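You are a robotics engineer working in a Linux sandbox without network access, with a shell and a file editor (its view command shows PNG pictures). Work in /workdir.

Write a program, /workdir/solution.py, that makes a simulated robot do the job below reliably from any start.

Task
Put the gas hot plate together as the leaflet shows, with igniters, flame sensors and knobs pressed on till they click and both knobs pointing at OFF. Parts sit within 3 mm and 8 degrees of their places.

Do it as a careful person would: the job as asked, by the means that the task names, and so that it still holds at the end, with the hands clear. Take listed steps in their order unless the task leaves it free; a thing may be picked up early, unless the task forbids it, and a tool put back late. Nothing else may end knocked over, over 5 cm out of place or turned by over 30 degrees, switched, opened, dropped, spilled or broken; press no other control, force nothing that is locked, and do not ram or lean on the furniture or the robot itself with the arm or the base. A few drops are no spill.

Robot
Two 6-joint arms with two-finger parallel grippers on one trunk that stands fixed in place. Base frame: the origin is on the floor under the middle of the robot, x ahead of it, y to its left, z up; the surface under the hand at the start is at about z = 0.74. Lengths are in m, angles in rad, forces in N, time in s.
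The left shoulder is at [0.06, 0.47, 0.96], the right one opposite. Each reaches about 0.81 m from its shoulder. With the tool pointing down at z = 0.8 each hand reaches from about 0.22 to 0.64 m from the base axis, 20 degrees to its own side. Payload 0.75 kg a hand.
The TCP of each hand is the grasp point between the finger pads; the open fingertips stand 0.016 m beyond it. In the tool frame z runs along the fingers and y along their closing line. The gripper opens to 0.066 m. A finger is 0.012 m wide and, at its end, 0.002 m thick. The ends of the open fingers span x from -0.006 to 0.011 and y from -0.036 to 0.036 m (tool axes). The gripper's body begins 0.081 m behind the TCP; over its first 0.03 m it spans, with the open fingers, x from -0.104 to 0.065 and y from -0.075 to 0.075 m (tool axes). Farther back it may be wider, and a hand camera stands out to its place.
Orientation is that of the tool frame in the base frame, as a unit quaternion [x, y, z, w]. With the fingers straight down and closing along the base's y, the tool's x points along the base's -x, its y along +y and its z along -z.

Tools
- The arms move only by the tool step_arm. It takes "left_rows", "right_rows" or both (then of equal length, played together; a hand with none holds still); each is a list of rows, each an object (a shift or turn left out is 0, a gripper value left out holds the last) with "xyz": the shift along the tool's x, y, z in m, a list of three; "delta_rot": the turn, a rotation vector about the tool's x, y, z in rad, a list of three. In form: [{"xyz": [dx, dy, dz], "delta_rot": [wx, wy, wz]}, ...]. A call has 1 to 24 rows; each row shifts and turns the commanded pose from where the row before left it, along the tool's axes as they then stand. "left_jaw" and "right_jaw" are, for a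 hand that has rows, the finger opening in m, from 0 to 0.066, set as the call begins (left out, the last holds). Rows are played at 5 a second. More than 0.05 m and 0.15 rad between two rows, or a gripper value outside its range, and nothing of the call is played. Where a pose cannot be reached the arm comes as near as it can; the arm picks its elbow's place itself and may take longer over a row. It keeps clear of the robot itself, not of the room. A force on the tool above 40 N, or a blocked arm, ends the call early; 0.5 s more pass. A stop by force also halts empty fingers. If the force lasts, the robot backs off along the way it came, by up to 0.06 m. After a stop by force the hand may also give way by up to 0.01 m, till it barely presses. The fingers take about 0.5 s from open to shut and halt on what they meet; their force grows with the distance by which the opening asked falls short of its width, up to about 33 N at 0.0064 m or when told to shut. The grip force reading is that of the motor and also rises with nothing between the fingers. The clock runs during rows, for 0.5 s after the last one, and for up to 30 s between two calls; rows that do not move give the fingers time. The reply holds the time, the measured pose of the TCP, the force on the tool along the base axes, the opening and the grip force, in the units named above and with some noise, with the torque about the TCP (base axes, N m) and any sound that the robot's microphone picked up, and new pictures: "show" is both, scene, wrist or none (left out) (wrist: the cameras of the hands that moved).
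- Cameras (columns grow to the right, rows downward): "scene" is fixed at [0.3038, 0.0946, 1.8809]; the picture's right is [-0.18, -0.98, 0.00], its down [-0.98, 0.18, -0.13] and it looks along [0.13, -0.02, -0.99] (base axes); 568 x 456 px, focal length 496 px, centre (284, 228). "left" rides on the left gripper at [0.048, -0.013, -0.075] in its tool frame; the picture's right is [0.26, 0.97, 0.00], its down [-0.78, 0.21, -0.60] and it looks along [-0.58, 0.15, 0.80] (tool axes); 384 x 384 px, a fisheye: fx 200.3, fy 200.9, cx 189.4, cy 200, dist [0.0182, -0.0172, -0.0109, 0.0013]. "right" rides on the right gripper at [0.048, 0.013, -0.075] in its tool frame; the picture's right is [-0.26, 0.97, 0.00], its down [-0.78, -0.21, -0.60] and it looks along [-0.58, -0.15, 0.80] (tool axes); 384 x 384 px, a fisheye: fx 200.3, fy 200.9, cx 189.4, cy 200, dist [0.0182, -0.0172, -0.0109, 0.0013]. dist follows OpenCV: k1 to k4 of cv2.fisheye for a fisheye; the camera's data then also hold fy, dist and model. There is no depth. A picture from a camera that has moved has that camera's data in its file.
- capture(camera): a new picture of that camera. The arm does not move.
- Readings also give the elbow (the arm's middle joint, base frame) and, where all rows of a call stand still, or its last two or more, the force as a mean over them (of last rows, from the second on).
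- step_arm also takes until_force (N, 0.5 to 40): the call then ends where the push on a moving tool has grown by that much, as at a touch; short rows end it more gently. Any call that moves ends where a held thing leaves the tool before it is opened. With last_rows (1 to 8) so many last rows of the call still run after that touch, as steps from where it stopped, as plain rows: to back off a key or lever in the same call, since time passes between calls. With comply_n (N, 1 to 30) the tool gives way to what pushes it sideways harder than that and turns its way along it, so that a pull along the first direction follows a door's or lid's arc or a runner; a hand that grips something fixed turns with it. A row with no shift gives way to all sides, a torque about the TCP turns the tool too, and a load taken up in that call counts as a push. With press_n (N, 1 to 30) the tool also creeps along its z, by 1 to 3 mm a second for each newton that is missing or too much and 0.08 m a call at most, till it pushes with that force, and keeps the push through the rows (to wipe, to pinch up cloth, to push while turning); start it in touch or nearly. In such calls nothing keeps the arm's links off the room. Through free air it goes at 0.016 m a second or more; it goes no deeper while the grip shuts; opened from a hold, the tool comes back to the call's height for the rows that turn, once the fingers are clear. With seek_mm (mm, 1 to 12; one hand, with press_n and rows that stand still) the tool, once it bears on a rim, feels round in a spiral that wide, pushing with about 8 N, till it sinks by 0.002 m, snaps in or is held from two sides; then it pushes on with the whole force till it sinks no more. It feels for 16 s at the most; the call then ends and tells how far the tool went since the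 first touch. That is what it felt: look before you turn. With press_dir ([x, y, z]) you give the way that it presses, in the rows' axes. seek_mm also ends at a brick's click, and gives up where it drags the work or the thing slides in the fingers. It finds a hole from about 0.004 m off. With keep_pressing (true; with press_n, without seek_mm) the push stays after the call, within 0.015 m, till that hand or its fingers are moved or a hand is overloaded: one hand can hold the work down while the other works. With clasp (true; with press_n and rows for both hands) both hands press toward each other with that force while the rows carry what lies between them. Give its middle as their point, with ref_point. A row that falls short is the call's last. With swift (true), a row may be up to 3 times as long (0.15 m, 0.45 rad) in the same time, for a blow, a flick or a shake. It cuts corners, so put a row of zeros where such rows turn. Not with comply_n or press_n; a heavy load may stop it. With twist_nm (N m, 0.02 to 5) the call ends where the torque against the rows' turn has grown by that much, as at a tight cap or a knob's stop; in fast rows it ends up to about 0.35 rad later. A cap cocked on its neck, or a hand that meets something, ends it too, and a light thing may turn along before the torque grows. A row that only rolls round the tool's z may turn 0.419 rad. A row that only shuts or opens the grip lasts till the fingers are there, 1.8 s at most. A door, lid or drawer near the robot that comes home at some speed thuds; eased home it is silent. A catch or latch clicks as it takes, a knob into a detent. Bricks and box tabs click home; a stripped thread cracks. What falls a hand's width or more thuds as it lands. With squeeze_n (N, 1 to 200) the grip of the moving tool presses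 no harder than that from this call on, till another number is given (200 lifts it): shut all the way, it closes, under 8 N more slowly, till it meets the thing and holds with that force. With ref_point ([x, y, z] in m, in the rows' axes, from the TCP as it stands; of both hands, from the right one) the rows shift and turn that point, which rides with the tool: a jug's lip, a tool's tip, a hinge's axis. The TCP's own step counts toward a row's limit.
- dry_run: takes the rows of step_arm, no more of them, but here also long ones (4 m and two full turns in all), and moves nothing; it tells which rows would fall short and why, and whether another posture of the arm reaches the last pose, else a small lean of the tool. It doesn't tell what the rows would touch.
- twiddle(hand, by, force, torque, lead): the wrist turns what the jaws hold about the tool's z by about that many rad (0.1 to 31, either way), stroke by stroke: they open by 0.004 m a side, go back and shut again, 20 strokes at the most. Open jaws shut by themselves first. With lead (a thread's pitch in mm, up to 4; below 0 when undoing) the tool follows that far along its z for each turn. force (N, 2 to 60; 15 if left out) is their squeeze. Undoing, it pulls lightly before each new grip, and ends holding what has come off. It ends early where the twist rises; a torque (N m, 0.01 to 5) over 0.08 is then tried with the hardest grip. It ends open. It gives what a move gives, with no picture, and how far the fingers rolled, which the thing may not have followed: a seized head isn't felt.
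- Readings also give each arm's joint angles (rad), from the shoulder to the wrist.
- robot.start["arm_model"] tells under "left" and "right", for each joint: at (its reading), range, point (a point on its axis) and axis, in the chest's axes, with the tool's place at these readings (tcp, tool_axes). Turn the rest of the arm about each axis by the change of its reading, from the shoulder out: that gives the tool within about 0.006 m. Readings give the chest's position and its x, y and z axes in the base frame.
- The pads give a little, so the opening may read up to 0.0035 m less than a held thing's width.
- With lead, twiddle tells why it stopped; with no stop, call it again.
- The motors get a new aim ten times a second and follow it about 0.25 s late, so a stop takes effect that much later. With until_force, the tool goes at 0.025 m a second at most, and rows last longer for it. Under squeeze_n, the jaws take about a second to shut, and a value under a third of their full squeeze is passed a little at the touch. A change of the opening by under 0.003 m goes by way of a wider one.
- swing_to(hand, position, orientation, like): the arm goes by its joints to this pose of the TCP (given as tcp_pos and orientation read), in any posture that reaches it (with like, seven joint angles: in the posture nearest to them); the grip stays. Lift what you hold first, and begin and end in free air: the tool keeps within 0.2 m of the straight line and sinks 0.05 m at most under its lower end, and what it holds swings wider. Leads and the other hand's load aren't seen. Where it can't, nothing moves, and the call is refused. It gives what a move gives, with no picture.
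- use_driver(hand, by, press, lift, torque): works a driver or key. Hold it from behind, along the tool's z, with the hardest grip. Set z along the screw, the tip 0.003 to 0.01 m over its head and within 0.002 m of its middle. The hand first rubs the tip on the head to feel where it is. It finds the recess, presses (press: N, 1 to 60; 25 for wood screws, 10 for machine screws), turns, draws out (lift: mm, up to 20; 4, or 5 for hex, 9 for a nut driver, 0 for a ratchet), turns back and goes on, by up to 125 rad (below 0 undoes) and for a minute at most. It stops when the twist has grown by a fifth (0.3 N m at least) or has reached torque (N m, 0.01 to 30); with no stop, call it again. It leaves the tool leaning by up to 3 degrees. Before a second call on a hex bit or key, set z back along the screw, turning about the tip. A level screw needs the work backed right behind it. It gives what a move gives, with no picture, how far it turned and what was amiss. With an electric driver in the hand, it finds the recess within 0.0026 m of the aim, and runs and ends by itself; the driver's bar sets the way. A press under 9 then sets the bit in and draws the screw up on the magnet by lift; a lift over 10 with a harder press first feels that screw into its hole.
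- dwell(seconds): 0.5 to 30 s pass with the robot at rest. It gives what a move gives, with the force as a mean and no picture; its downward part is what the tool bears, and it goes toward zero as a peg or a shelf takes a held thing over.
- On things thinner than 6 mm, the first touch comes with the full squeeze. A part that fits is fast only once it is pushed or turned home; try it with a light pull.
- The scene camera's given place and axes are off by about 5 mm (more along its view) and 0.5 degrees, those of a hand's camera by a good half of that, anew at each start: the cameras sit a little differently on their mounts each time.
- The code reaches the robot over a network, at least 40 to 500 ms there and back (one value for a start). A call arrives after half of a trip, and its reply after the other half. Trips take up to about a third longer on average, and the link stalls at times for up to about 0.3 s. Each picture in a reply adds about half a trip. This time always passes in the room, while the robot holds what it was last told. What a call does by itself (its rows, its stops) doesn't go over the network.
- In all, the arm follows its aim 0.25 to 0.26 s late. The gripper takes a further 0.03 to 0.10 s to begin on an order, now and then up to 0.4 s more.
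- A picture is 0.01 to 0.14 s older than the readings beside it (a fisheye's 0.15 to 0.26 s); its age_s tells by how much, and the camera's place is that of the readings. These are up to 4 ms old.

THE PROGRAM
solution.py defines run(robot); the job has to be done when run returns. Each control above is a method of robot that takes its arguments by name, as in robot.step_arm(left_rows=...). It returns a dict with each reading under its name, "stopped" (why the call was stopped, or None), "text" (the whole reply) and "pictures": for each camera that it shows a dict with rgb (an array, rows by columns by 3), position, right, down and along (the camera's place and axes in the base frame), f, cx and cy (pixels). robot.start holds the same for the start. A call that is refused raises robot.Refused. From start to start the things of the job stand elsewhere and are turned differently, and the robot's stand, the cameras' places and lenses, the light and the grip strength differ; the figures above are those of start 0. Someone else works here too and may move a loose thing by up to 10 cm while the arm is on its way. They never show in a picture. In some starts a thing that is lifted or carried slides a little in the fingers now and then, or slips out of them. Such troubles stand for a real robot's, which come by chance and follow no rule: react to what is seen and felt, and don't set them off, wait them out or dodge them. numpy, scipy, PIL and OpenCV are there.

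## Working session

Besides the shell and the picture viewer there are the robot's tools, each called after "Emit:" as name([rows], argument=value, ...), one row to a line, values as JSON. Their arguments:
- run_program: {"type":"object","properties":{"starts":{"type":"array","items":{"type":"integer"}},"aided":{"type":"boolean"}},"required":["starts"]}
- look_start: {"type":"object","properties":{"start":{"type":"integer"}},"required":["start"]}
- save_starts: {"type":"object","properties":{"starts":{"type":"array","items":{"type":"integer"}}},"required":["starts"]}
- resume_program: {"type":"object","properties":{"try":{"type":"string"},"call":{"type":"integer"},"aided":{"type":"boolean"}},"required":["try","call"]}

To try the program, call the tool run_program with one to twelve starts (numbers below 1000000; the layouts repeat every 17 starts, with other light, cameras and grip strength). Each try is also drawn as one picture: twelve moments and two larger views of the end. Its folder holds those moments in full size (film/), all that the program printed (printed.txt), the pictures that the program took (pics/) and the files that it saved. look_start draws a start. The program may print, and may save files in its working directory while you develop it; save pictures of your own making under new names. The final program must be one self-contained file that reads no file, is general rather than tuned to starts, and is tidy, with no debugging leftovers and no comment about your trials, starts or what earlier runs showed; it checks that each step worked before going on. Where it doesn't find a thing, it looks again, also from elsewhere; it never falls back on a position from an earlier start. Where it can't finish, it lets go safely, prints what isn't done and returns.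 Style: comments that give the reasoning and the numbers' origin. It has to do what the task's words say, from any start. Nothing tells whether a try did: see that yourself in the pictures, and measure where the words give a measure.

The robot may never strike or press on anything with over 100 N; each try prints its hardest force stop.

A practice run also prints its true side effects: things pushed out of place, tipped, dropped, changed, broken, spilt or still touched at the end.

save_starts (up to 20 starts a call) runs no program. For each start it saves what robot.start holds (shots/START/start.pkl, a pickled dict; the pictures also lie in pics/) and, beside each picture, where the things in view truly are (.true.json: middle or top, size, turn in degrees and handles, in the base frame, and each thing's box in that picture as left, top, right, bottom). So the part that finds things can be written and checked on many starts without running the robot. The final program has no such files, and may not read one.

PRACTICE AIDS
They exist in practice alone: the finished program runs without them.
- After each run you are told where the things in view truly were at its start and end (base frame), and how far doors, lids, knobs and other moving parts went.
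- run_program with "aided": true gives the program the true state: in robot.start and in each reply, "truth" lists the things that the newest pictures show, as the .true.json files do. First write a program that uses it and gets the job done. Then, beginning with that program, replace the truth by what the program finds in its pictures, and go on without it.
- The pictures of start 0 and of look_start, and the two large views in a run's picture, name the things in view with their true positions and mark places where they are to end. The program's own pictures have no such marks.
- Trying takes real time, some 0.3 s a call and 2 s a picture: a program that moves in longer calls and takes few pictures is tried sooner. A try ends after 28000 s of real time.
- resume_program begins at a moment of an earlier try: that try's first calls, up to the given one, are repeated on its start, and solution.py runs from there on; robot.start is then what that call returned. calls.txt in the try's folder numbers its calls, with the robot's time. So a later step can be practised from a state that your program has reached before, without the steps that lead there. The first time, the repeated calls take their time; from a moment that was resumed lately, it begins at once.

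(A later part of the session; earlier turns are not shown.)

```bash
cd /workdir && ls && wc -l src/* && cat dev/final.sh dev/mk.sh dev/m0.py
```

```text
__pycache__
dev
ov.py
ov2.py
pics
runs
shots
solution.py
src
start0
tmp
tr.py
  105 src/a_geom.py
  141 src/b_solids.py
   74 src/c1_shapes.py
  102 src/c2_parts.py
  189 src/d_fit.py
  241 src/e_arm.py
   88 src/f_rig.py
  260 src/g_find.py
  158 src/h_plan.py
  379 src/i_job.py
 1737 total
#!/bin/bash
cd /workdir; cat src/[a-z]*_*.py > solution.py; python3 -m py_compile solution.py
#!/bin/bash
# dev build: loads the recorder from dev/, so it is never a self-contained solution
cd /workdir; cat src/[a-z]*_*.py > solution.py
for f in dev/rec.py "$@"; do echo "exec(open('/workdir/$f').read())" >> solution.py; done; python3 -m py_compile solution.py
def main(robot): Job(robot).work()
```

```bash
cd /workdir && cat src/i_job.py
```

```text
# ---------------------------------------------------------------- the job

REACH = 0.555   # from the shoulder, with the fingers down and the elbow still bent


class Mishap(Exception):
    """A step didn't work; it can be tried again."""


def insist(worked, trouble):
    if not worked:
        raise Mishap(trouble)


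def turned_like(kind, pose, like):
    """Of the poses that look the same as this one, the nearest to another."""
    own = inv(pose) @ like
    angle = np.arctan2(own[1, 0] - own[0, 1], own[0, 0] + own[1, 1])
    return pose @ turn(Z * (angle if kind.round else angle - wrap(angle, 2 * np.pi / len(kind.turns))))


class Grip:
    """A part in the fingers. Its pose in the tool's frame is checked in every picture."""

    # The pads centre the part and square it to themselves; it can only slide and swing between them.
    FIRM, SLID = spread((0.8, 0.5, 0.8), (2.5, 2.5, 3)), spread((4, 0.7, 4), (3, 9, 3))

    def __init__(self, part, move, guess):
        self.part, self.move, self.guess, self.pose = part, move, guess, guess
        self.cov, self.views, self.failures = self.FIRM, [], 0

    def fit(self, views, guess, cov):
        # The many edge points of a large part err together, so the pads get more say.
        firm = min(1, 0.008 / self.part.kind.radius) ** 2
        return Fit(views, self.part.kind.shape, guess, cov * [1, firm, 1, firm, 1, 1], pivot=PAD)

    def watch(self, view, case):
        """Follows the part; case is the case's pose in the tool's frame."""
        view = copy.copy(view)
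        view.pose, view.clear, view.blinds = view.hand.mount, view.lens, [(fingers(view.jaw), EYE), (CASE, case)]
        same = self.fit([view], self.pose, self.FIRM).settle((3, 2, 1.5))
        slid = self.fit([view], self.pose, self.SLID).search().settle()
        # Where contrast is poor, a wrong pose can fit up to about half of the outline.
        if slid.quality > max(same.quality + 0.15, 0.5) and slid.merit > same.merit + 3:
            self.guess, self.pose, self.cov, self.views = self.pose, slid.pose, self.SLID, []
        self.views.append(view)
        fit = self.fit(self.views[-3:], self.guess, self.cov)
        fit.pose = self.pose
        self.pose = fit.settle((3, 2, 1.5)).pose


class Job:
    # Hand poses for the survey: x, y in the board's frame, roll and tilt. The rolls and the
    # spread of reach let the filter tell the joints' errors apart.
    SURVEY = ((0.02, 0.11, 0, 8), (-0.09, 0.02, 25, 5), (-0.11, 0.19, -25, 0),
              (-0.10, 0.38, -20, 0), (0.09, 0.39, -10, 0), (0.06, 0.25, 30, 6))

    def __init__(self, robot):
        self.robot, self.rig = robot, Rig(robot)
        self.bench, self.arm, self.surveys = Bench(self.rig), None, 0
        self.last_known = None    # the place of a part that has just gone missing

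    # ---- moving about

    @staticmethod
    def parking(arm):
        side = np.sign(arm.chain.shoulder[1])
        return frame(pointing(side * 0.35), arm.chain.shoulder * [1, 1, 0] + [0.21, side * 0.08, 1.03])

    def use(self, arm):
        """One arm works at a time; the other waits beside the table."""
        if self.arm not in (None, arm):
            self.arm.travel(self.parking(self.arm), 0.93)
        self.arm = arm
        return arm

    def level(self):
        """A height that clears everything on the table."""
        held = self.arm.grip and self.arm.grip.part
        return 0.015 + max([CASE_Z + 0.018] + [at(part.pose, part.kind.dots)[:, 2].max()
                                               for part in self.bench.parts if part is not held])

    def shoot(self, point, roll, tilt):
        """Takes a picture from a point, or from as near to it as the arm reaches in comfort."""
        arm = self.arm
        out = (point - arm.chain.shoulder) * [1, 1, 0]
        point = point - out * (1 - np.clip(norm(out), 0.25, REACH + 0.19 * np.sin(tilt)) / norm(out))
        pose = frame(pointing(arm.heading_to(point) + roll, tilt), point)
        insist(arm.travel(pose, point[2] - 0.02, JAW_OPEN, rest=2, picture=True), 'the way to a view was blocked')
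        return arm.reply

    # ---- looking

    def look(self):
        """Learns from the newest picture where the hand, its load and the case are."""
        arm, rig = self.arm, self.rig
        view = rig.view(arm)
        rig.mask_fingers(view)
        if arm.grip:
            insist(arm.holds, 'it left the fingers')
            arm.grip.watch(view, inv(arm.pose) @ rig.case)
            arm.grip.part.pose = arm.pose @ arm.grip.pose
        view.has_case = self.align(view)[0]
        return view

    def align(self, view):
        """Fits the case and the mat to a view, and tells which of them fit."""
        rig, parts = self.rig, [(part.kind.shape, part.pose) for part in self.bench.parts]
        case = rig.observe(view, CASE, lambda: rig.case, parts)
        mat = rig.observe(view, MAT, lambda: rig.board, [(CASE[:2], rig.case)] + parts)
        view.board = rig.board
        self.bench.follow_case()
        return case, mat

    def locate(self, view):
        """Seeks board and case anywhere in a picture. Tells whether their outlines bear it out."""
        rig = self.rig
        if view.hand is None:    # a hand's camera shows too little of the board
            rig.reset(rig.BOARD, find_rectangle(view, BOARD_Z, BOARD_HALF, GREEN, np.array([0.5, 0]), 0.25))
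        rig.reset(rig.CASE, find_rectangle(view, CASE_Z, CASE_HALF, LIGHT, pos(rig.board)[:2], 0.18))
        self.bench.follow_case()
        return all(self.align(view))

    def overlook(self):
        """The scene camera's view with both hands parked; none where an arm then hides the case."""
        self.use(None)
        rig, view = self.rig, View(self.robot.capture(camera='scene')['pictures']['scene'])
        before = rig.state.copy(), rig.cov.copy()
        if self.locate(view):
            return [view]
        rig.state[:], rig.cov[:] = before
        self.bench.follow_case()
        return []

    def survey(self):
        """Each hand pictures its half of the board. That calibrates it and shows the parts.
        A repeated survey looks from other places."""
        rig, views = self.rig, self.overlook()
        aside = rot(Z * 2.4 * self.surveys) @ X * 0.035 * (self.surveys > 0)
        self.surveys += 1
        for arm in rig.arms.values():
            self.use(arm)
            side = np.sign(arm.chain.shoulder[1])
            replies = [self.shoot(at(rig.board, [x, side * y, 0.178]) + aside, side * roll * DEG, tilt * DEG)
                       for x, y, roll, tilt in self.SURVEY]
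            # Where each pixel takes its brightest value, the dark fingers stand before a light ground.
            view = rig.view(arm)
            view.rgb = np.max([reply['pictures'][arm.side]['rgb'] for reply in replies], 0)
            seen = rig.observe(view, finger_marks(view.jaw), lambda: arm.pose, least=0.8 ** self.surveys)
            insist(seen, 'the fingers cannot be made out')
            for reply in replies:
                arm.note(reply)
                views.append(self.look())
            if not any(view.has_case for view in views[-len(replies):]):
                self.locate(views[1 - len(replies)])    # taken from in front of the board's middle
                raise Mishap('the case is not where it was')
        for view in views:
            view.pose = rig.board @ inv(view.board) @ view.pose
        self.bench.parts = [part for part in self.bench.parts if part.seat is not None]
        self.bench.find(views)

    def circle(self, point, count):
        """Pictures of a point, from some sides."""
        for angle in evenly(count):
            way = rot(Z * (self.arm.heading_to(point) + angle)) @ X
            eye = np.r_[point[:2], BOARD_Z + 0.178] - 0.06 * way
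            # Far out the hand leans forward; else a finger would hide the same patch in all pictures.
            self.shoot(eye, 0, np.clip((apart(eye, self.arm.chain.shoulder) - REACH) / 0.19, 0, 0.35))
            yield self.look()

    def judge(self, part, seat, views):
        """Fits a part near its seat. Tells whether it is there, and within 2.3 mm and 5 degrees:
        the task's 3 mm and 8 degrees, less what the fit may err."""
        kind, place = part.kind, self.rig.case @ seat
        others = self.bench.near(part.middle, kind.radius + 0.03, part)
        cov = spread((2.5, 2.5, 0.4), (0.5, 0.5, 4))
        fit = Fit(views, kind.shape, place, cov, others).search().settle()
        if kind is KNOB:
            back = Fit(views, kind.shape, place @ turn(Z * np.pi), cov, others).search().settle()
            fit = back if back.merit > fit.merit + 3 else fit
        if not part.clicked:
            # A free fit is always a little better. For a part on a rim it is far better, and higher.
            free = Fit(views, kind.shape, part.pose, spread(4, 7), others, part.middle).search().settle()
            fit = free if free.support > 1.25 * fit.support and free.pose[2, 3] > place[2, 3] - MM else fit
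        part.pose = fit.pose
        miss = between(place, turned_like(kind, fit.pose, place))
        there = fit.quality > 0.3 and not is_bare_head(kind, fit)
        return there, (part.clicked or norm(miss[:3]) < 2.3 * MM) and norm(miss[3:]) < 5 * DEG

    def confirm(self, part, seat, views):
        """Makes sure that a part is on its seat; in doubt, from two more sides."""
        if not all(self.judge(part, seat, views)):
            there, right = self.judge(part, seat, views + list(self.circle(part.middle, 2)))
            part.seat = None
            self.expect(part, there, 'it is not on its seat')
            insist(right, 'it does not sit right')
        part.seat = seat

    # ---- taking and placing

    def pick(self, part, seat):
        """Looks at the part from above, then from close by, and pinches it."""
        kind, bench, views = part.kind, self.bench, []
        for _ in range(4):
            move = Planner(bench, part).route(seat)
            self.expect(part, move.arm, 'no hold reaches it')
            arm, before = self.use(move.arm), part.pose
            bench.mishaps.append((arm, move.hold))
            hover = shift(way_out(move.tool) * HOVER) @ move.tool
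            insist(arm.travel(hover, self.level(), move.hold.jaw, rest=2, picture=True), 'the way was blocked')
            views = [view for view in views if view.hand is arm] + [self.look()]
            fit = bench.spot(kind, views, part.middle, part)
            change = between(before, turned_like(kind, fit.pose, before))
            same = norm(change[:3]) < 8 * MM and norm(change[3:]) < 8 * DEG
            # By chance a given pose fits up to 0.3 of the outline.
            self.expect(part, fit.quality > (0.3 if same else kind.chance), 'it is not where it was')
            part.pose = turned_like(kind, fit.pose, before)
            if same:
                break
            bench.mishaps.pop()
        else:
            raise Mishap('its pose stays unclear')
        hold = inv(before) @ move.tool
        insist(arm.ease(shift(way_out(move.tool) * 0.016) @ part.pose @ hold, True), 'the hand was stopped')
        views.append(self.look())
        cov = spread((2, 2, 1), (0.5, 0.5, 3)) if lean_of(part.pose) < 3 * DEG else spread(2, 4)
        others = bench.near(part.middle, kind.radius + 0.03, part)
        fit = Fit(views[-2:], kind.shape, part.pose, cov, others, part.middle).search().settle()
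        self.expect(part, fit.quality > 0.3, 'it has moved')
        part.pose = fit.pose
        arm.ease(part.pose @ hold)
        miss = between(EYE, shift(-PAD) @ inv(arm.pose) @ part.pose @ hold @ shift(PAD))
        insist(norm(miss[:3]) < 4 * MM, 'the fingers met something')
        arm.play([STILL] * 3, 0)
        # The pads give by up to 3.5 mm.
        if not (arm.holds and -4 * MM < arm.jaw - move.hold.width < 2.5 * MM):
            arm.play([STILL] * 3, move.hold.jaw)
            raise Mishap('the fingers missed it')
        bench.mishaps.pop()
        part.clicked = False
        arm.grip = Grip(part, move, about(miss * [1, 0, 1, 0, 1, 0], PAD) @ inv(move.hold.pose))
        insist(arm.withdraw(0.025, picture=True), 'the lift was stopped')
        self.look()

    def expect(self, part, worked, trouble):
        """Where this fails, the part has to be found anew."""
        if not worked:
            self.bench.dismiss(part)
            self.last_known = part.middle
            raise Mishap(trouble)

    def put(self, seat):
        """Lines the held part up over its place by sight, lowers it and lets go."""
        arm, grip = self.arm, self.arm.grip
        part, kind = grip.part, grip.part.kind
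        spot, tool = Planner(self.bench, part).landing(arm, seat)
        insist(tool is not None, 'there is no place for it')
        grip.failures += 1

        def place():
            return self.rig.case @ seat if spot is None else spot

        def goal(rise):
            return shift(Z * rise) @ place() @ chosen @ inv(grip.pose)

        def miss():
            return pos(arm.pose @ grip.pose) - pos(place())

        chosen, rises = inv(place()) @ tool @ grip.pose, kind.rises if spot is None else [5 * MM]
        insist(arm.travel(goal(rises[0] + 0.02), self.level(), rest=2, picture=True), 'the way was cut short')
        if not self.look().has_case and spot is None and grip.failures == 1:
            self.overlook()
            self.use(arm)
            raise Mishap('the case is not where it was')
        for rise in rises:
            for _ in range(3):
                insist(arm.ease(goal(rise + 0.003), True), 'the hand was stopped')
                self.look()
                if norm(miss()[:2]) < 1.2 * MM:
                    break
        # A push bends the arm aside. That helps a part into a bore, but drags one that has play.
        arm.clicked = False
        insist(arm.ease(goal(MM)) if kind.wide else arm.land(goal(0)), 'the hand was stopped')
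        if spot is None and kind.click:
            for force in (10, 18):
                if not arm.clicked and miss()[2] < (4 * MM if force > 10 else np.inf):
                    arm.seek(force)
            insist(arm.clicked, 'it did not click')
        elif spot is None:
            if miss()[2] > 3 * MM and not kind.wide:
                arm.seek(6)
            insist(miss()[2] < 4.5 * MM, 'it caught on a rim')
        part.pose = arm.pose @ grip.pose
        self.release()
        part.clicked = kind.click and arm.clicked
        view = self.look()
        if spot is None:
            self.confirm(part, seat, [view])
            if kind.click and not part.clicked:
                part.seat = None
                raise Mishap('it popped off again')

    def release(self):
        arm = self.arm
        jaw, arm.grip = arm.grip.move.hold.jaw, None
        arm.play([STILL] * 3, jaw)
        arm.withdraw(0.035, picture=True)

    def recover(self):
        """Gets clear after a mishap, and notes where a lost part must have fallen."""
        arm = self.arm
        # A touch may have pushed the case.
        self.rig.cov[Rig.CASE, Rig.CASE] += np.diag([2 * MM, 2 * MM, 0.01]) ** 2
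        if arm:
            arm.learned[:] = 0
            if arm.grip and not arm.holds:
                self.bench.parts.remove(arm.grip.part)
                self.last_known, arm.grip = at(arm.pose @ arm.grip.pose, arm.grip.part.kind.middle), None
            arm.withdraw(0.03)

    def advance(self, kind, seat):
        """Takes the next step toward having a part on its seat."""
        point, self.last_known = self.last_known, None
        if self.arm and self.arm.grip:
            self.put(seat)
        elif point is not None:
            self.bench.find(list(self.circle(point, 4)), point)
            if self.bench.missing(kind):
                self.survey()
        elif not self.bench.loose(kind):
            self.survey()
        else:
            self.pick(max(self.bench.loose(kind), key=lambda part: at(inv(self.rig.case), part.middle)[1] * seat[1, 3]), seat)

    def attempt(self, name, step, *details):
        try:
            step(*details)
        except (Mishap, self.robot.Refused, np.linalg.LinAlgError) as trouble:
            print(f'{name}: {trouble}')
            self.recover()

    def mount(self, kind, seat):
        self.bench.mishaps = []
        for _ in range(24):
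            if not self.bench.seated(seat):
                self.attempt(kind.name, self.advance, kind, seat)
        return self.bench.seated(seat)

    def inspect(self):
        """A last look at the parts that lie on top, in case later work has moved one."""
        for side, arm in enumerate(self.rig.arms.values()):
            self.use(arm)
            views = list(self.circle(at(self.rig.case, pos(GRATE.seats[side]) * [0, 0.7, 0]), 2))
            for kind in (GRATE, KNOB):
                self.confirm(self.bench.seated(kind.seats[side]), kind.seats[side], views)

    def work(self):
        self.locate(View(self.robot.start['pictures']['scene']))
        for arm in self.rig.arms.values():
            arm.swing(arm.joints_for(self.parking(arm)))
        steps = [(kind, seat) for kind in LEAFLET_ORDER for seat in kind.seats]
        for _ in range(3):
            if not all(self.mount(kind, seat) for kind, seat in steps):
                break
            self.attempt('last look', self.inspect)
            if all(self.bench.seated(seat) for _, seat in steps):
                break
        for _ in range(3):
            if self.arm and self.arm.grip:
                self.attempt('setting down', self.put, None)
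        self.use(None)
        left = [kind.name for kind, seat in steps if not self.bench.seated(seat)]
        print('Not on: ' + ', '.join(left) if left else 'The hot plate is put together.')


def run(robot):
    Job(robot).work()
```

```bash
cd /workdir && cat src/a_geom.py src/b_solids.py src/c1_shapes.py src/c2_parts.py
```

```text
"""Assembles the two-burner gas hot plate as its leaflet shows."""
import collections
import copy
import functools
import itertools
import re

import cv2
import numpy as np
from scipy import ndimage
from scipy.spatial import ConvexHull, KDTree
from scipy.spatial.transform import Rotation

MM = 1e-3
DEG = np.pi / 180
X, Y, Z = np.eye(3)
EYE = np.eye(4)


# ---------------------------------------------------------------- geometry
# Poses are 4 x 4 matrices in metres. Shapes are written down in millimetres.

def unit(v):
    return v / np.maximum(np.linalg.norm(v, axis=-1, keepdims=True), 1e-12)


def norm(v):
    return float(np.linalg.norm(v))


def apart(points, point):
    """Distances as seen from above."""
    return np.linalg.norm((points - point)[..., :2], axis=-1)


def rot(v):
    """Rotation matrix of a rotation vector."""
    return cv2.Rodrigues(np.asarray(v, float))[0]


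def rvec(R):
    return Rotation.from_matrix(R[:3, :3]).as_rotvec()


def frame(R=EYE[:3, :3], p=(0, 0, 0)):
    T = np.eye(4)
    T[:3, :3], T[:3, 3] = R, p
    return T


def shift(p):
    return frame(p=p)


def turn(v):
    return frame(rot(v))


def inv(T):
    return frame(T[:3, :3].T, -T[:3, :3].T @ T[:3, 3])


def at(T, points):
    return np.asarray(points) @ T[:3, :3].T + T[:3, 3]


def pos(T):
    return T[:3, 3]


def about(x, centre):
    """The motion that turns by x[3:] about a centre and shifts by x[:3]."""
    R = rot(x[3:])
    return frame(R, centre + x[:3] - R @ centre)


def between(A, B):
    """Shift and turn (base axes) that take pose A to pose B."""
    return np.r_[pos(B) - pos(A), rvec(B[:3, :3] @ A[:3, :3].T)]


def moved(T, x):
    return about(x, pos(T)) @ T


def wrap(a, period=2 * np.pi):
    return (a + period / 2) % period - period / 2


def yaw_of(T):
    return np.arctan2(T[1, 0], T[0, 0])


def lean_of(T):
    return np.arccos(np.clip(T[2, 2], -1, 1))


def spread(mm, degrees):
    """Covariance of a pose with these standard deviations."""
    return np.diag(np.r_[np.broadcast_to(mm, 3) * MM, np.broadcast_to(degrees, 3) * DEG] ** 2)


def pointing(heading, tilt=0.0):
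    """Fingers down, leaning their tips forward by tilt; the camera trails behind them."""
    return rot(Z * heading) @ rot(Y * (np.pi - tilt))


# ---------------------------------------------------------------- solids
# A shape is a list of solids. Each solid tells its outline as seen from an eye and
# which points it hides. Its tone says how it differs from what lies behind it.

ANY, DARK, LIGHT, GREEN, BRASS, COPPER, UNSEEN = range(7)
TONES = np.array([[0, 0, 0], [-.33, -.33, -.33], [.33, .33, .33], [-1, 1, 0],
                  [.5, .3, -.8], [1, -1, 0]], np.float32)
DOT_GAP = 5 * MM    # half a fingertip's width


def evenly(count):
    return np.linspace(0, 2 * np.pi, count, endpoint=False)


def strung(a, b):
    return np.linspace(a, b, 2 + int(norm(b - a) / DOT_GAP))


class Lathe:
    """A turned solid. The profile (r, z) runs from the bottom outward, up and inward.

    Its circles count where they are outline (rims) or always (creases); walls are the
    segments whose sides count.
    """

    def __init__(self, profile, tone, xy=(0, 0), rims=None, walls=None, creases=()):
        self.profile = np.array(profile, float) * MM
        self.centre = np.array([*xy, 0.]) * MM
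        self.tone, self.creases = tone, creases
        along = unit(np.diff(self.profile, axis=0))
        self.normals = np.c_[along[:, 1], -along[:, 0]]
        self.rims = range(1, len(profile) - 1) if rims is None else rims
        self.walls = np.flatnonzero(self.normals[:, 0] > 0.1) if walls is None else walls

    def outline(self, eye, gap):
        """Yields points, their tangents, outward normals and tone, some gap apart."""
        eye = eye - self.centre
        for i in sorted({*self.rims, *self.creases}):
            r, z = self.profile[i]
            before, after = self.normals[i - 1], self.normals[i]
            angles = evenly(int(np.clip(2 * np.pi * r / gap, 12, 160)))
            out = np.c_[np.cos(angles), np.sin(angles), 0 * angles]
            sight = np.c_[out @ eye - r, eye[2] - z + 0 * angles]
            rim = ((sight @ before > 0) != (sight @ after > 0)) & (i in self.rims)
            keep = rim | (i in self.creases)
            out, (nr, nz) = out[keep], unit(before + after)
            yield (self.centre + r * out + z * Z, out @ [[0, 1, 0], [-1, 0, 0], [0, 0, 0]],
                   nr * out + nz * Z, np.where(rim[keep], self.tone, ANY))
        aside = max(np.hypot(eye[0], eye[1]), 1e-9)
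        for i in self.walls:
            (r0, z0), (r1, z1) = self.profile[i:i + 2]
            nr, nz = self.normals[i]
            cos = (r0 - nz * (eye[2] - z0) / nr) / aside
            count = max(1, round(np.hypot(r1 - r0, z1 - z0) * aside / norm(eye) / gap))
            ones, t = np.ones((count, 1)), (np.arange(count)[:, None] + 0.5) / count
            for side in (-1, 1):
                angle = np.arctan2(eye[1], eye[0]) + side * np.arccos(np.clip(cos, -1, 1))
                out = np.array([np.cos(angle), np.sin(angle), 0])
                line = (r1 - r0) * out + (z1 - z0) * Z
                if abs(cos) < 1:
                    yield (self.centre + r0 * out + z0 * Z + t * line, ones * unit(line),
                           ones * (nr * out + nz * Z), np.full(count, self.tone))

    def dots(self):
        """Points on the surface, for keeping clear of it."""
        circles = np.vstack([strung(a, b) for a, b in zip(self.profile, self.profile[1:])])
        return self.centre + np.array([(r * np.cos(angle), r * np.sin(angle), z) for r, z in circles
                                       for angle in evenly(6 + int(2 * np.pi * r / DOT_GAP))])

    def hides(self, points, eye):
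        """Cuts each line of sight with the cone of each segment."""
        start, sight = (points - self.centre)[:, None], (eye - points)[:, None]
        (r0, z0), (dr, dz) = self.profile[:-1].T, np.diff(self.profile, axis=0).T
        rise = np.where(np.abs(sight[..., 2]) < 1e-7, 1e-7, sight[..., 2])
        t0, t1 = (z0 - start[..., 2]) / rise, np.where(dz == 0, 1e-6, dz) / rise
        x0, x1 = start[..., :2] + t0[..., None] * sight[..., :2], t1[..., None] * sight[..., :2]
        a = (x1 * x1).sum(-1) - dr * dr + 1e-18
        b = (x0 * x1).sum(-1) - r0 * dr
        root = b * b - a * ((x0 * x0).sum(-1) - r0 * r0)
        hit = np.zeros(root.shape, bool)
        for side in (-1, 1):
            u = (-b + side * np.sqrt(np.maximum(root, 0))) / a
            t = t0 + u * t1
            hit |= (root >= 0) & (u >= 0) & (u <= 1) & (t > 0) & (t < 1)
        return hit.any(1)


class Hull:
    """A convex solid. Where lines (pairs of corners) are given, only these edges count."""

    def __init__(self, corners, tone, lines=None, always=False):
        self.corners = np.array(corners, float) * MM
        self.centre, self.tone, self.always = self.corners.mean(0), tone, always
        hull = ConvexHull(self.corners)
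        self.planes, self.edges, self.pairs = hull.equations, [], []
        for f, (face, beside) in enumerate(zip(hull.simplices, hull.neighbors)):
            for corner, g in zip(face, beside):
                pair = tuple(sorted(face[face != corner]))
                bent = self.planes[f, :3] @ self.planes[g, :3] < 0.99999
                if f < g and bent:
                    self.pairs.append(list(pair))
                    if tone != UNSEEN and (lines is None or pair in lines):
                        self.edges.append((pair, self.planes[[f, g]]))
        self.edges.sort(key=lambda edge: edge[0])

    def outline(self, eye, gap):
        for pair, planes in self.edges:
            a, b = self.corners[list(pair)]
            facing = planes[:, :3] @ eye + planes[:, 3] > 0
            if self.always or facing[0] != facing[1]:
                count = int(np.clip(norm(b - a) / gap, 1, 100))
                ones, t = np.ones((count, 1)), (np.arange(count)[:, None] + 0.5) / count
                out = planes[:, :3].sum(0) * ([1, 1, 0.01] if self.always else 1)
                yield a + t * (b - a), ones * unit(b - a), ones * unit(out), np.full(count, self.tone)

    def dots(self):
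        return np.vstack([strung(*self.corners[pair]) for pair in self.pairs])

    def distance(self, points):
        """How near the nearest point comes, at the least; below zero inside."""
        return (self.planes[:, :3] @ points.T + self.planes[:, 3:]).max(0).min(initial=1.0)

    def hides(self, points, eye):
        height = points @ self.planes[:, :3].T + self.planes[:, 3]
        climb = (eye - points) @ self.planes[:, :3].T + 1e-15
        t = -height / climb
        return np.where(climb < 0, t, 0).max(1).clip(0) < np.where(climb > 0, t, 1).min(1).clip(None, 1)


def block(low, high, tone, yaw=0.0, **options):
    corners = np.array(list(itertools.product(*zip(low, high))))
    return Hull(corners @ rot(Z * yaw).T, tone, **options)


def rod(radius, bottom, top, tone, xy=(0, 0), **options):
    return Lathe([(0, bottom), (radius, bottom), (radius, top), (0, top)], tone, xy, **options)


TOP_EDGES = {(1, 3), (1, 5), (3, 7), (5, 7)}   # of a block


# ---------------------------------------------------------------- shapes
# All sizes were measured in close pictures of the hand cameras, to about 0.3 mm.

TABLE_Z, BOARD_Z, CASE_Z = 0.740, 0.752, 0.814
BOARD_HALF, CASE_HALF = np.array([0.165, 0.425]), np.array([0.095, 0.180])
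TABLE_FRONT, TABLE_LEFT, LEAFLET_FOOT = -0.200, 0.440, 0.195     # in the board's frame
PEGS = np.array([(0, 395), (0, -395), (-115, 22), (-115, -22)])     # on the mat

# The case's frame: the middle of its top, x away from the knobs, y toward the large burner.
BURNERS = np.array([(12, 95), (12, -95)])
PINS = np.array([(33.8, 0), (30.1, 0)])     # ahead of and behind each burner's middle
SPINDLES = np.array([(-71, 30), (-71, -30)])


def case_shape():
    # The top's edge is rounded, so its outline lies a little inside the full size.
    shape = [block((-94.3, -179.2, -4), (94.3, 179.2, -1.4), LIGHT, lines=TOP_EDGES),
             block((-93.7, -178.7, -56), (93.7, 178.7, -4), UNSEEN)]
    for burner, pin, spindle, bore in zip(BURNERS, PINS, SPINDLES, (12.3, 9.6)):
        neck = [(0, 4.8), (17, 4.8), (17, 16.7), (bore + 1.6, 16.7), (bore, 15), (bore, 4.8), (0, 4.8)]
        shape += [Lathe([(0, 0), (40, 0), (40, 3.2), (38.6, 4.7), (0, 4.7)], DARK, burner),
                  Lathe(neck, ANY, burner, rims=(1,), walls=(1,), creases=(3,)),
                  rod(3.4, 4.8, 6.6, BRASS, burner, walls=(), rims=(2,)),
                  rod(1.25, 4.8, 13.8, BRASS, burner + pin),
                  rod(1.25, 4.8, 13, ANY, burner - pin, rims=()),
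                  rod(5.8, 0, 1.5, DARK, spindle),
                  rod(2.6, 1.5, 11.7, BRASS, spindle)]
    return shape


CASE = case_shape()
MAT = [block((-162, -422, -0.1), (162, 422, 0), GREEN, lines=TOP_EDGES, always=True)]
BOARD = [block((-165, -425, -12), (165, 425, -1), UNSEEN)]

# One finger in the tool's frame, y from half the opening: its wedge, the knuckle behind it and
# the window in its inner face.
WEDGE = np.array([(8.9, 0, 15.2), (-0.9, 0, 15.2), (8.9, 1.85, 15.2), (-0.9, 1.85, 15.2),
                  (18, 4.5, -30), (18, 21.5, -30), (-17.1, 4.5, -30), (-17.1, 21.5, -30)])
KNUCKLE = np.array([(x, y, z) for y in (5, 27) for x, z in
                    ((18, -30), (21, -42), (29, -49), (31, -56), (23, -75), (-14, -75), (-28, -60), (-17, -30))])
WINDOW = np.array([(2.7, 1.8, -3.9), (-12.2, 5.8, -44), (11.2, 5.8, -44), (0, 8, -30)])

# The gripper's body is a cross within the task's figures: the rail, a stalk and the camera.
BODY = [block((-40, -75, -140), (40, 75, -81), UNSEEN), block((-104, -26, -125), (-40, 26, -81), UNSEEN),
        block((32, -32, -111), (65, 32, -63), UNSEEN)]


def mirrored(corners, jaw, tone, **options):
    return [Hull((corners + [0, jaw / MM / 2, 0]) * [1, side, 1], tone, **options) for side in (1, -1)]


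@functools.lru_cache(64)
def fingers(jaw):
    """The two wedges, then the two knuckles."""
    edges = {(0, 1), (0, 2), (0, 4), (0, 5), (1, 6), (2, 3), (2, 5)}
    return mirrored(WEDGE, jaw, ANY, lines=edges) + mirrored(KNUCKLE, jaw, UNSEEN)


def finger_marks(jaw):
    """What the camera is calibrated on. In sunlight a window's edge is clearer than the outline
    beside it, and would be taken for that if it weren't part of the shape."""
    return fingers(jaw)[:2] + mirrored(WINDOW, jaw, ANY, lines={(0, 1), (0, 2)}, always=True)


# What the hand must miss besides the parts: in the case's, the board's and the base frame.
# The leaflet stands somewhere behind the case and leans back; its solid covers all such places.
CASE_BULK = [block((-95, -180, -62), (95, 180, 0), UNSEEN)]
CASE_DOTS = np.vstack([solid.dots() for solid in CASE[2:] + CASE_BULK])
BOARD_BULK = [block((-165, -425, -50), (165, 425, 0), UNSEEN),
              Hull([(x, y, z) for y in (-300, 300) for x, z in ((220, -12), (285, 260), (400, 260), (400, -12))], UNSEEN)]
ROOM_BULK = [block((-500, -1500, 0), (1500, 1500, 740), UNSEEN), block((-100, -610, 0), (180, 610, 835), UNSEEN),
             block((-20, 390, 0), (140, 550, 1000), UNSEEN), block((-20, -550, 0), (140, -390, 1000), UNSEEN)]


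# ---------------------------------------------------------------- parts
# A part's frame: the middle of its foot, z up, x along a knob's pointer.

PAD = np.array([4, 0, 11]) * MM    # the middle of the patch with which the fingertips touch
JAW_OPEN = 0.066
TILTS = (-40, -30, -20, -10, 0, 10, 20, 25, 30, 35, 40, 45, 50)


class Hold:
    """A way to pinch a part: the tool's pose in the part's frame and the width between the pads."""

    def __init__(self, point, width, tilt, heading=0):
        axes = rot(Z * heading * DEG) @ pointing(0.0, tilt * DEG)
        self.pose, self.width = frame(axes, np.array(point) * MM) @ shift(-PAD), width * MM
        self.jaw = min(self.width + 16 * MM, JAW_OPEN)
        # The camera sees best, and a press twists the part least, at a slight forward tilt.
        self.cost = ((tilt - 15) / 30) ** 2


class Kind:
    """A sort of part. It looks the same after each of its turns about its axis."""

    def __init__(self, name, shape, tone, radii, leans, seats, rises, holds, turns=24, click=False):
        self.name, self.shape, self.tone, self.holds = name, shape, tone, holds
        self.radii = radii         # of circles that lie on it and beside it, seen from above
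        self.leans = np.array(leans) * DEG     # how it can lie: on a side, or over the board's edge
        self.seats = [shift(np.array(seat) * MM) for seat in seats]     # in the case's frame
        self.rises = np.array(rises) * MM      # heights over its seat at which it meets guides
        self.click = click         # whether it snaps on
        self.turns = [turn(Z * angle) for angle in evenly(turns)]
        self.round = turns == 24
        self.yaws = [0] if self.round else evenly(12)[:12 // turns]     # that look different
        self.dots = np.vstack([solid.dots() for solid in shape])
        self.radius, self.height = np.hypot(*self.dots[:, :2].T).max(), self.dots[:, 2].max()
        self.middle = Z * self.height / 2
        self.wide = self.radius > 0.04
        # The share of its outline that the best of all poses can find where there is no such part.
        self.chance = 0.3 if self.wide else 0.5


def at_height(places, z):
    return [(x, y, z) for x, y in places]


def pin_holds(z):
    """The second lot is for one on its side: the tips reach just 3.4 mm past its axis."""
    steep = np.array([-70, -60, -50, -45, -40, 45, 50, 55, 60, 70, 90])
    backs = np.sign(steep) * (4.2 * np.abs(np.sin(steep * DEG)) + 4.9 * np.cos(steep * DEG) - 3.4)
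    return ([Hold((0, 0, z), 9.6, tilt) for tilt in TILTS]
            + [Hold((-back, 0, z), 9.6, tilt) for back, tilt in zip(backs, steep)])


def head(name, burner, radius, stem):
    top = [(0, 10), (radius, 10), (radius, 24), (12.1, 24), (10.6, 22.5), (10.6, 17), (0, 17)]
    shape = [Lathe(top, BRASS, rims=(1, 2), walls=(1,), creases=(3,)), rod(stem, 0, 10, ANY, rims=(1,))]
    return Kind(name, shape, BRASS, (radius - 8, radius + 7), (0, 40), [(*burner, 6)], [11],
                [Hold((0, 0, 19), 2 * radius, tilt) for tilt in TILTS])


def cap(name, burner, radius):
    top = [(0, 6), (radius, 6), (radius, 13.5), (radius - 1.5, 15), (0, 15)]
    # Its top may mirror something light, and the shadow under it may be darker than itself.
    shape = [Lathe(top, DARK, rims=(2,), creases=(1, 3)), rod(10, 0, 6, DARK, rims=(1,))]
    return Kind(name, shape, DARK, (radius - 8, radius + 6), (0, 30), [(*burner, 23.5)], [7],
                [Hold((0, 0, 12.5), 2 * radius, tilt) for tilt in TILTS])


CERAMIC = Lathe([(0, 0), (4.7, 0), (4.7, 20.4), (3.7, 21.4), (0, 21.4)], ANY, walls=(1,), creases=(3,))
PROBE = Lathe([(0, 15.7), (2.35, 15.7), (2.35, 23.8), (1, 28), (0, 28)], ANY, rims=(3,))
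IGNITER = Kind('igniter', [CERAMIC, rod(1, 21.4, 28, ANY, rims=())],
               LIGHT, (2, 9), (0, 90), at_height(BURNERS - PINS, 5), [9], pin_holds(14), click=True)
SENSOR = Kind('flame sensor', [rod(4.6, 0, 15.7, COPPER), PROBE],
              COPPER, (2, 9), (0, 90), at_height(BURNERS + PINS, 6), [8], pin_holds(12), click=True)

# The ring is pinched by its wall. Its rolled rim and the lip round its hole each show two edges.
DISH = [(41.9, 0), (60, 0), (64.4, 12.4), (63.4, 13.7), (62.5, 13.7), (58, 1.5), (44.5, 1.5),
        (43.5, 2.9), (41.9, 2.7), (41.9, 0), (60, 0)]
RING = Kind('drip ring', [Lathe(DISH, ANY, rims=(1, 2, 3, 8, 9), walls=(), creases=(4, 7))],
            ANY, (53, 35, 71), (0, 8), at_height(BURNERS, 0), [35, 6],
            [Hold((0, side * 61.8, 10), 2.5, tilt) for side in (1, -1) for tilt in TILTS])

HEADS = head('large head', BURNERS[0], 27, 12), head('small head', BURNERS[1], 21, 9)
CAPS = cap('large cap', BURNERS[0], 28), cap('small cap', BURNERS[1], 22)

# The grate is pinched by the inner end of an arm, the place nearest to its weight.
HOOP = [(66.4, 0), (74, 0), (74, 6.8), (66, 6.8), (66.4, 0), (74, 0)]
GRATE = Kind('grate', [Lathe(HOOP, ANY, walls=())]
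             + [block(low, high, DARK, yaw) for yaw in evenly(4) + np.pi / 4
                for low, high in (((68.8, -2.4, 6.8), (74, 2.4, 42.4)), ((31, -2.3, 42.4), (74, 2.3, 54)))],
             DARK, (70, 61, 79), (0, 8), at_height(BURNERS, 0), [14],
             [Hold((27, 27, 49), 4.6, tilt, heading) for heading in (45, 225) for tilt in TILTS], turns=4)

# The knob is pinched by the sides or the ends of its bar. OFF lies along the case's x.
KNOB = Kind('knob', [rod(18, 0, 5.2, DARK), block((-15.6, -4.5, 5.2), (15.6, 4.5, 23), DARK),
                     block((3, -2, 23), (15.4, 2, 23.3), LIGHT, lines=TOP_EDGES, always=True)],
            DARK, (12, 24), (0, 33), at_height(SPINDLES, 2), [10],
            [Hold((0, 0, 14), width, tilt, heading) for tilt in TILTS
             for heading, width in ((0, 9), (180, 9), (90, 31), (270, 31))], turns=1, click=True)

LEAFLET_ORDER = (IGNITER, SENSOR, RING, *HEADS, *CAPS, GRATE, KNOB)
```

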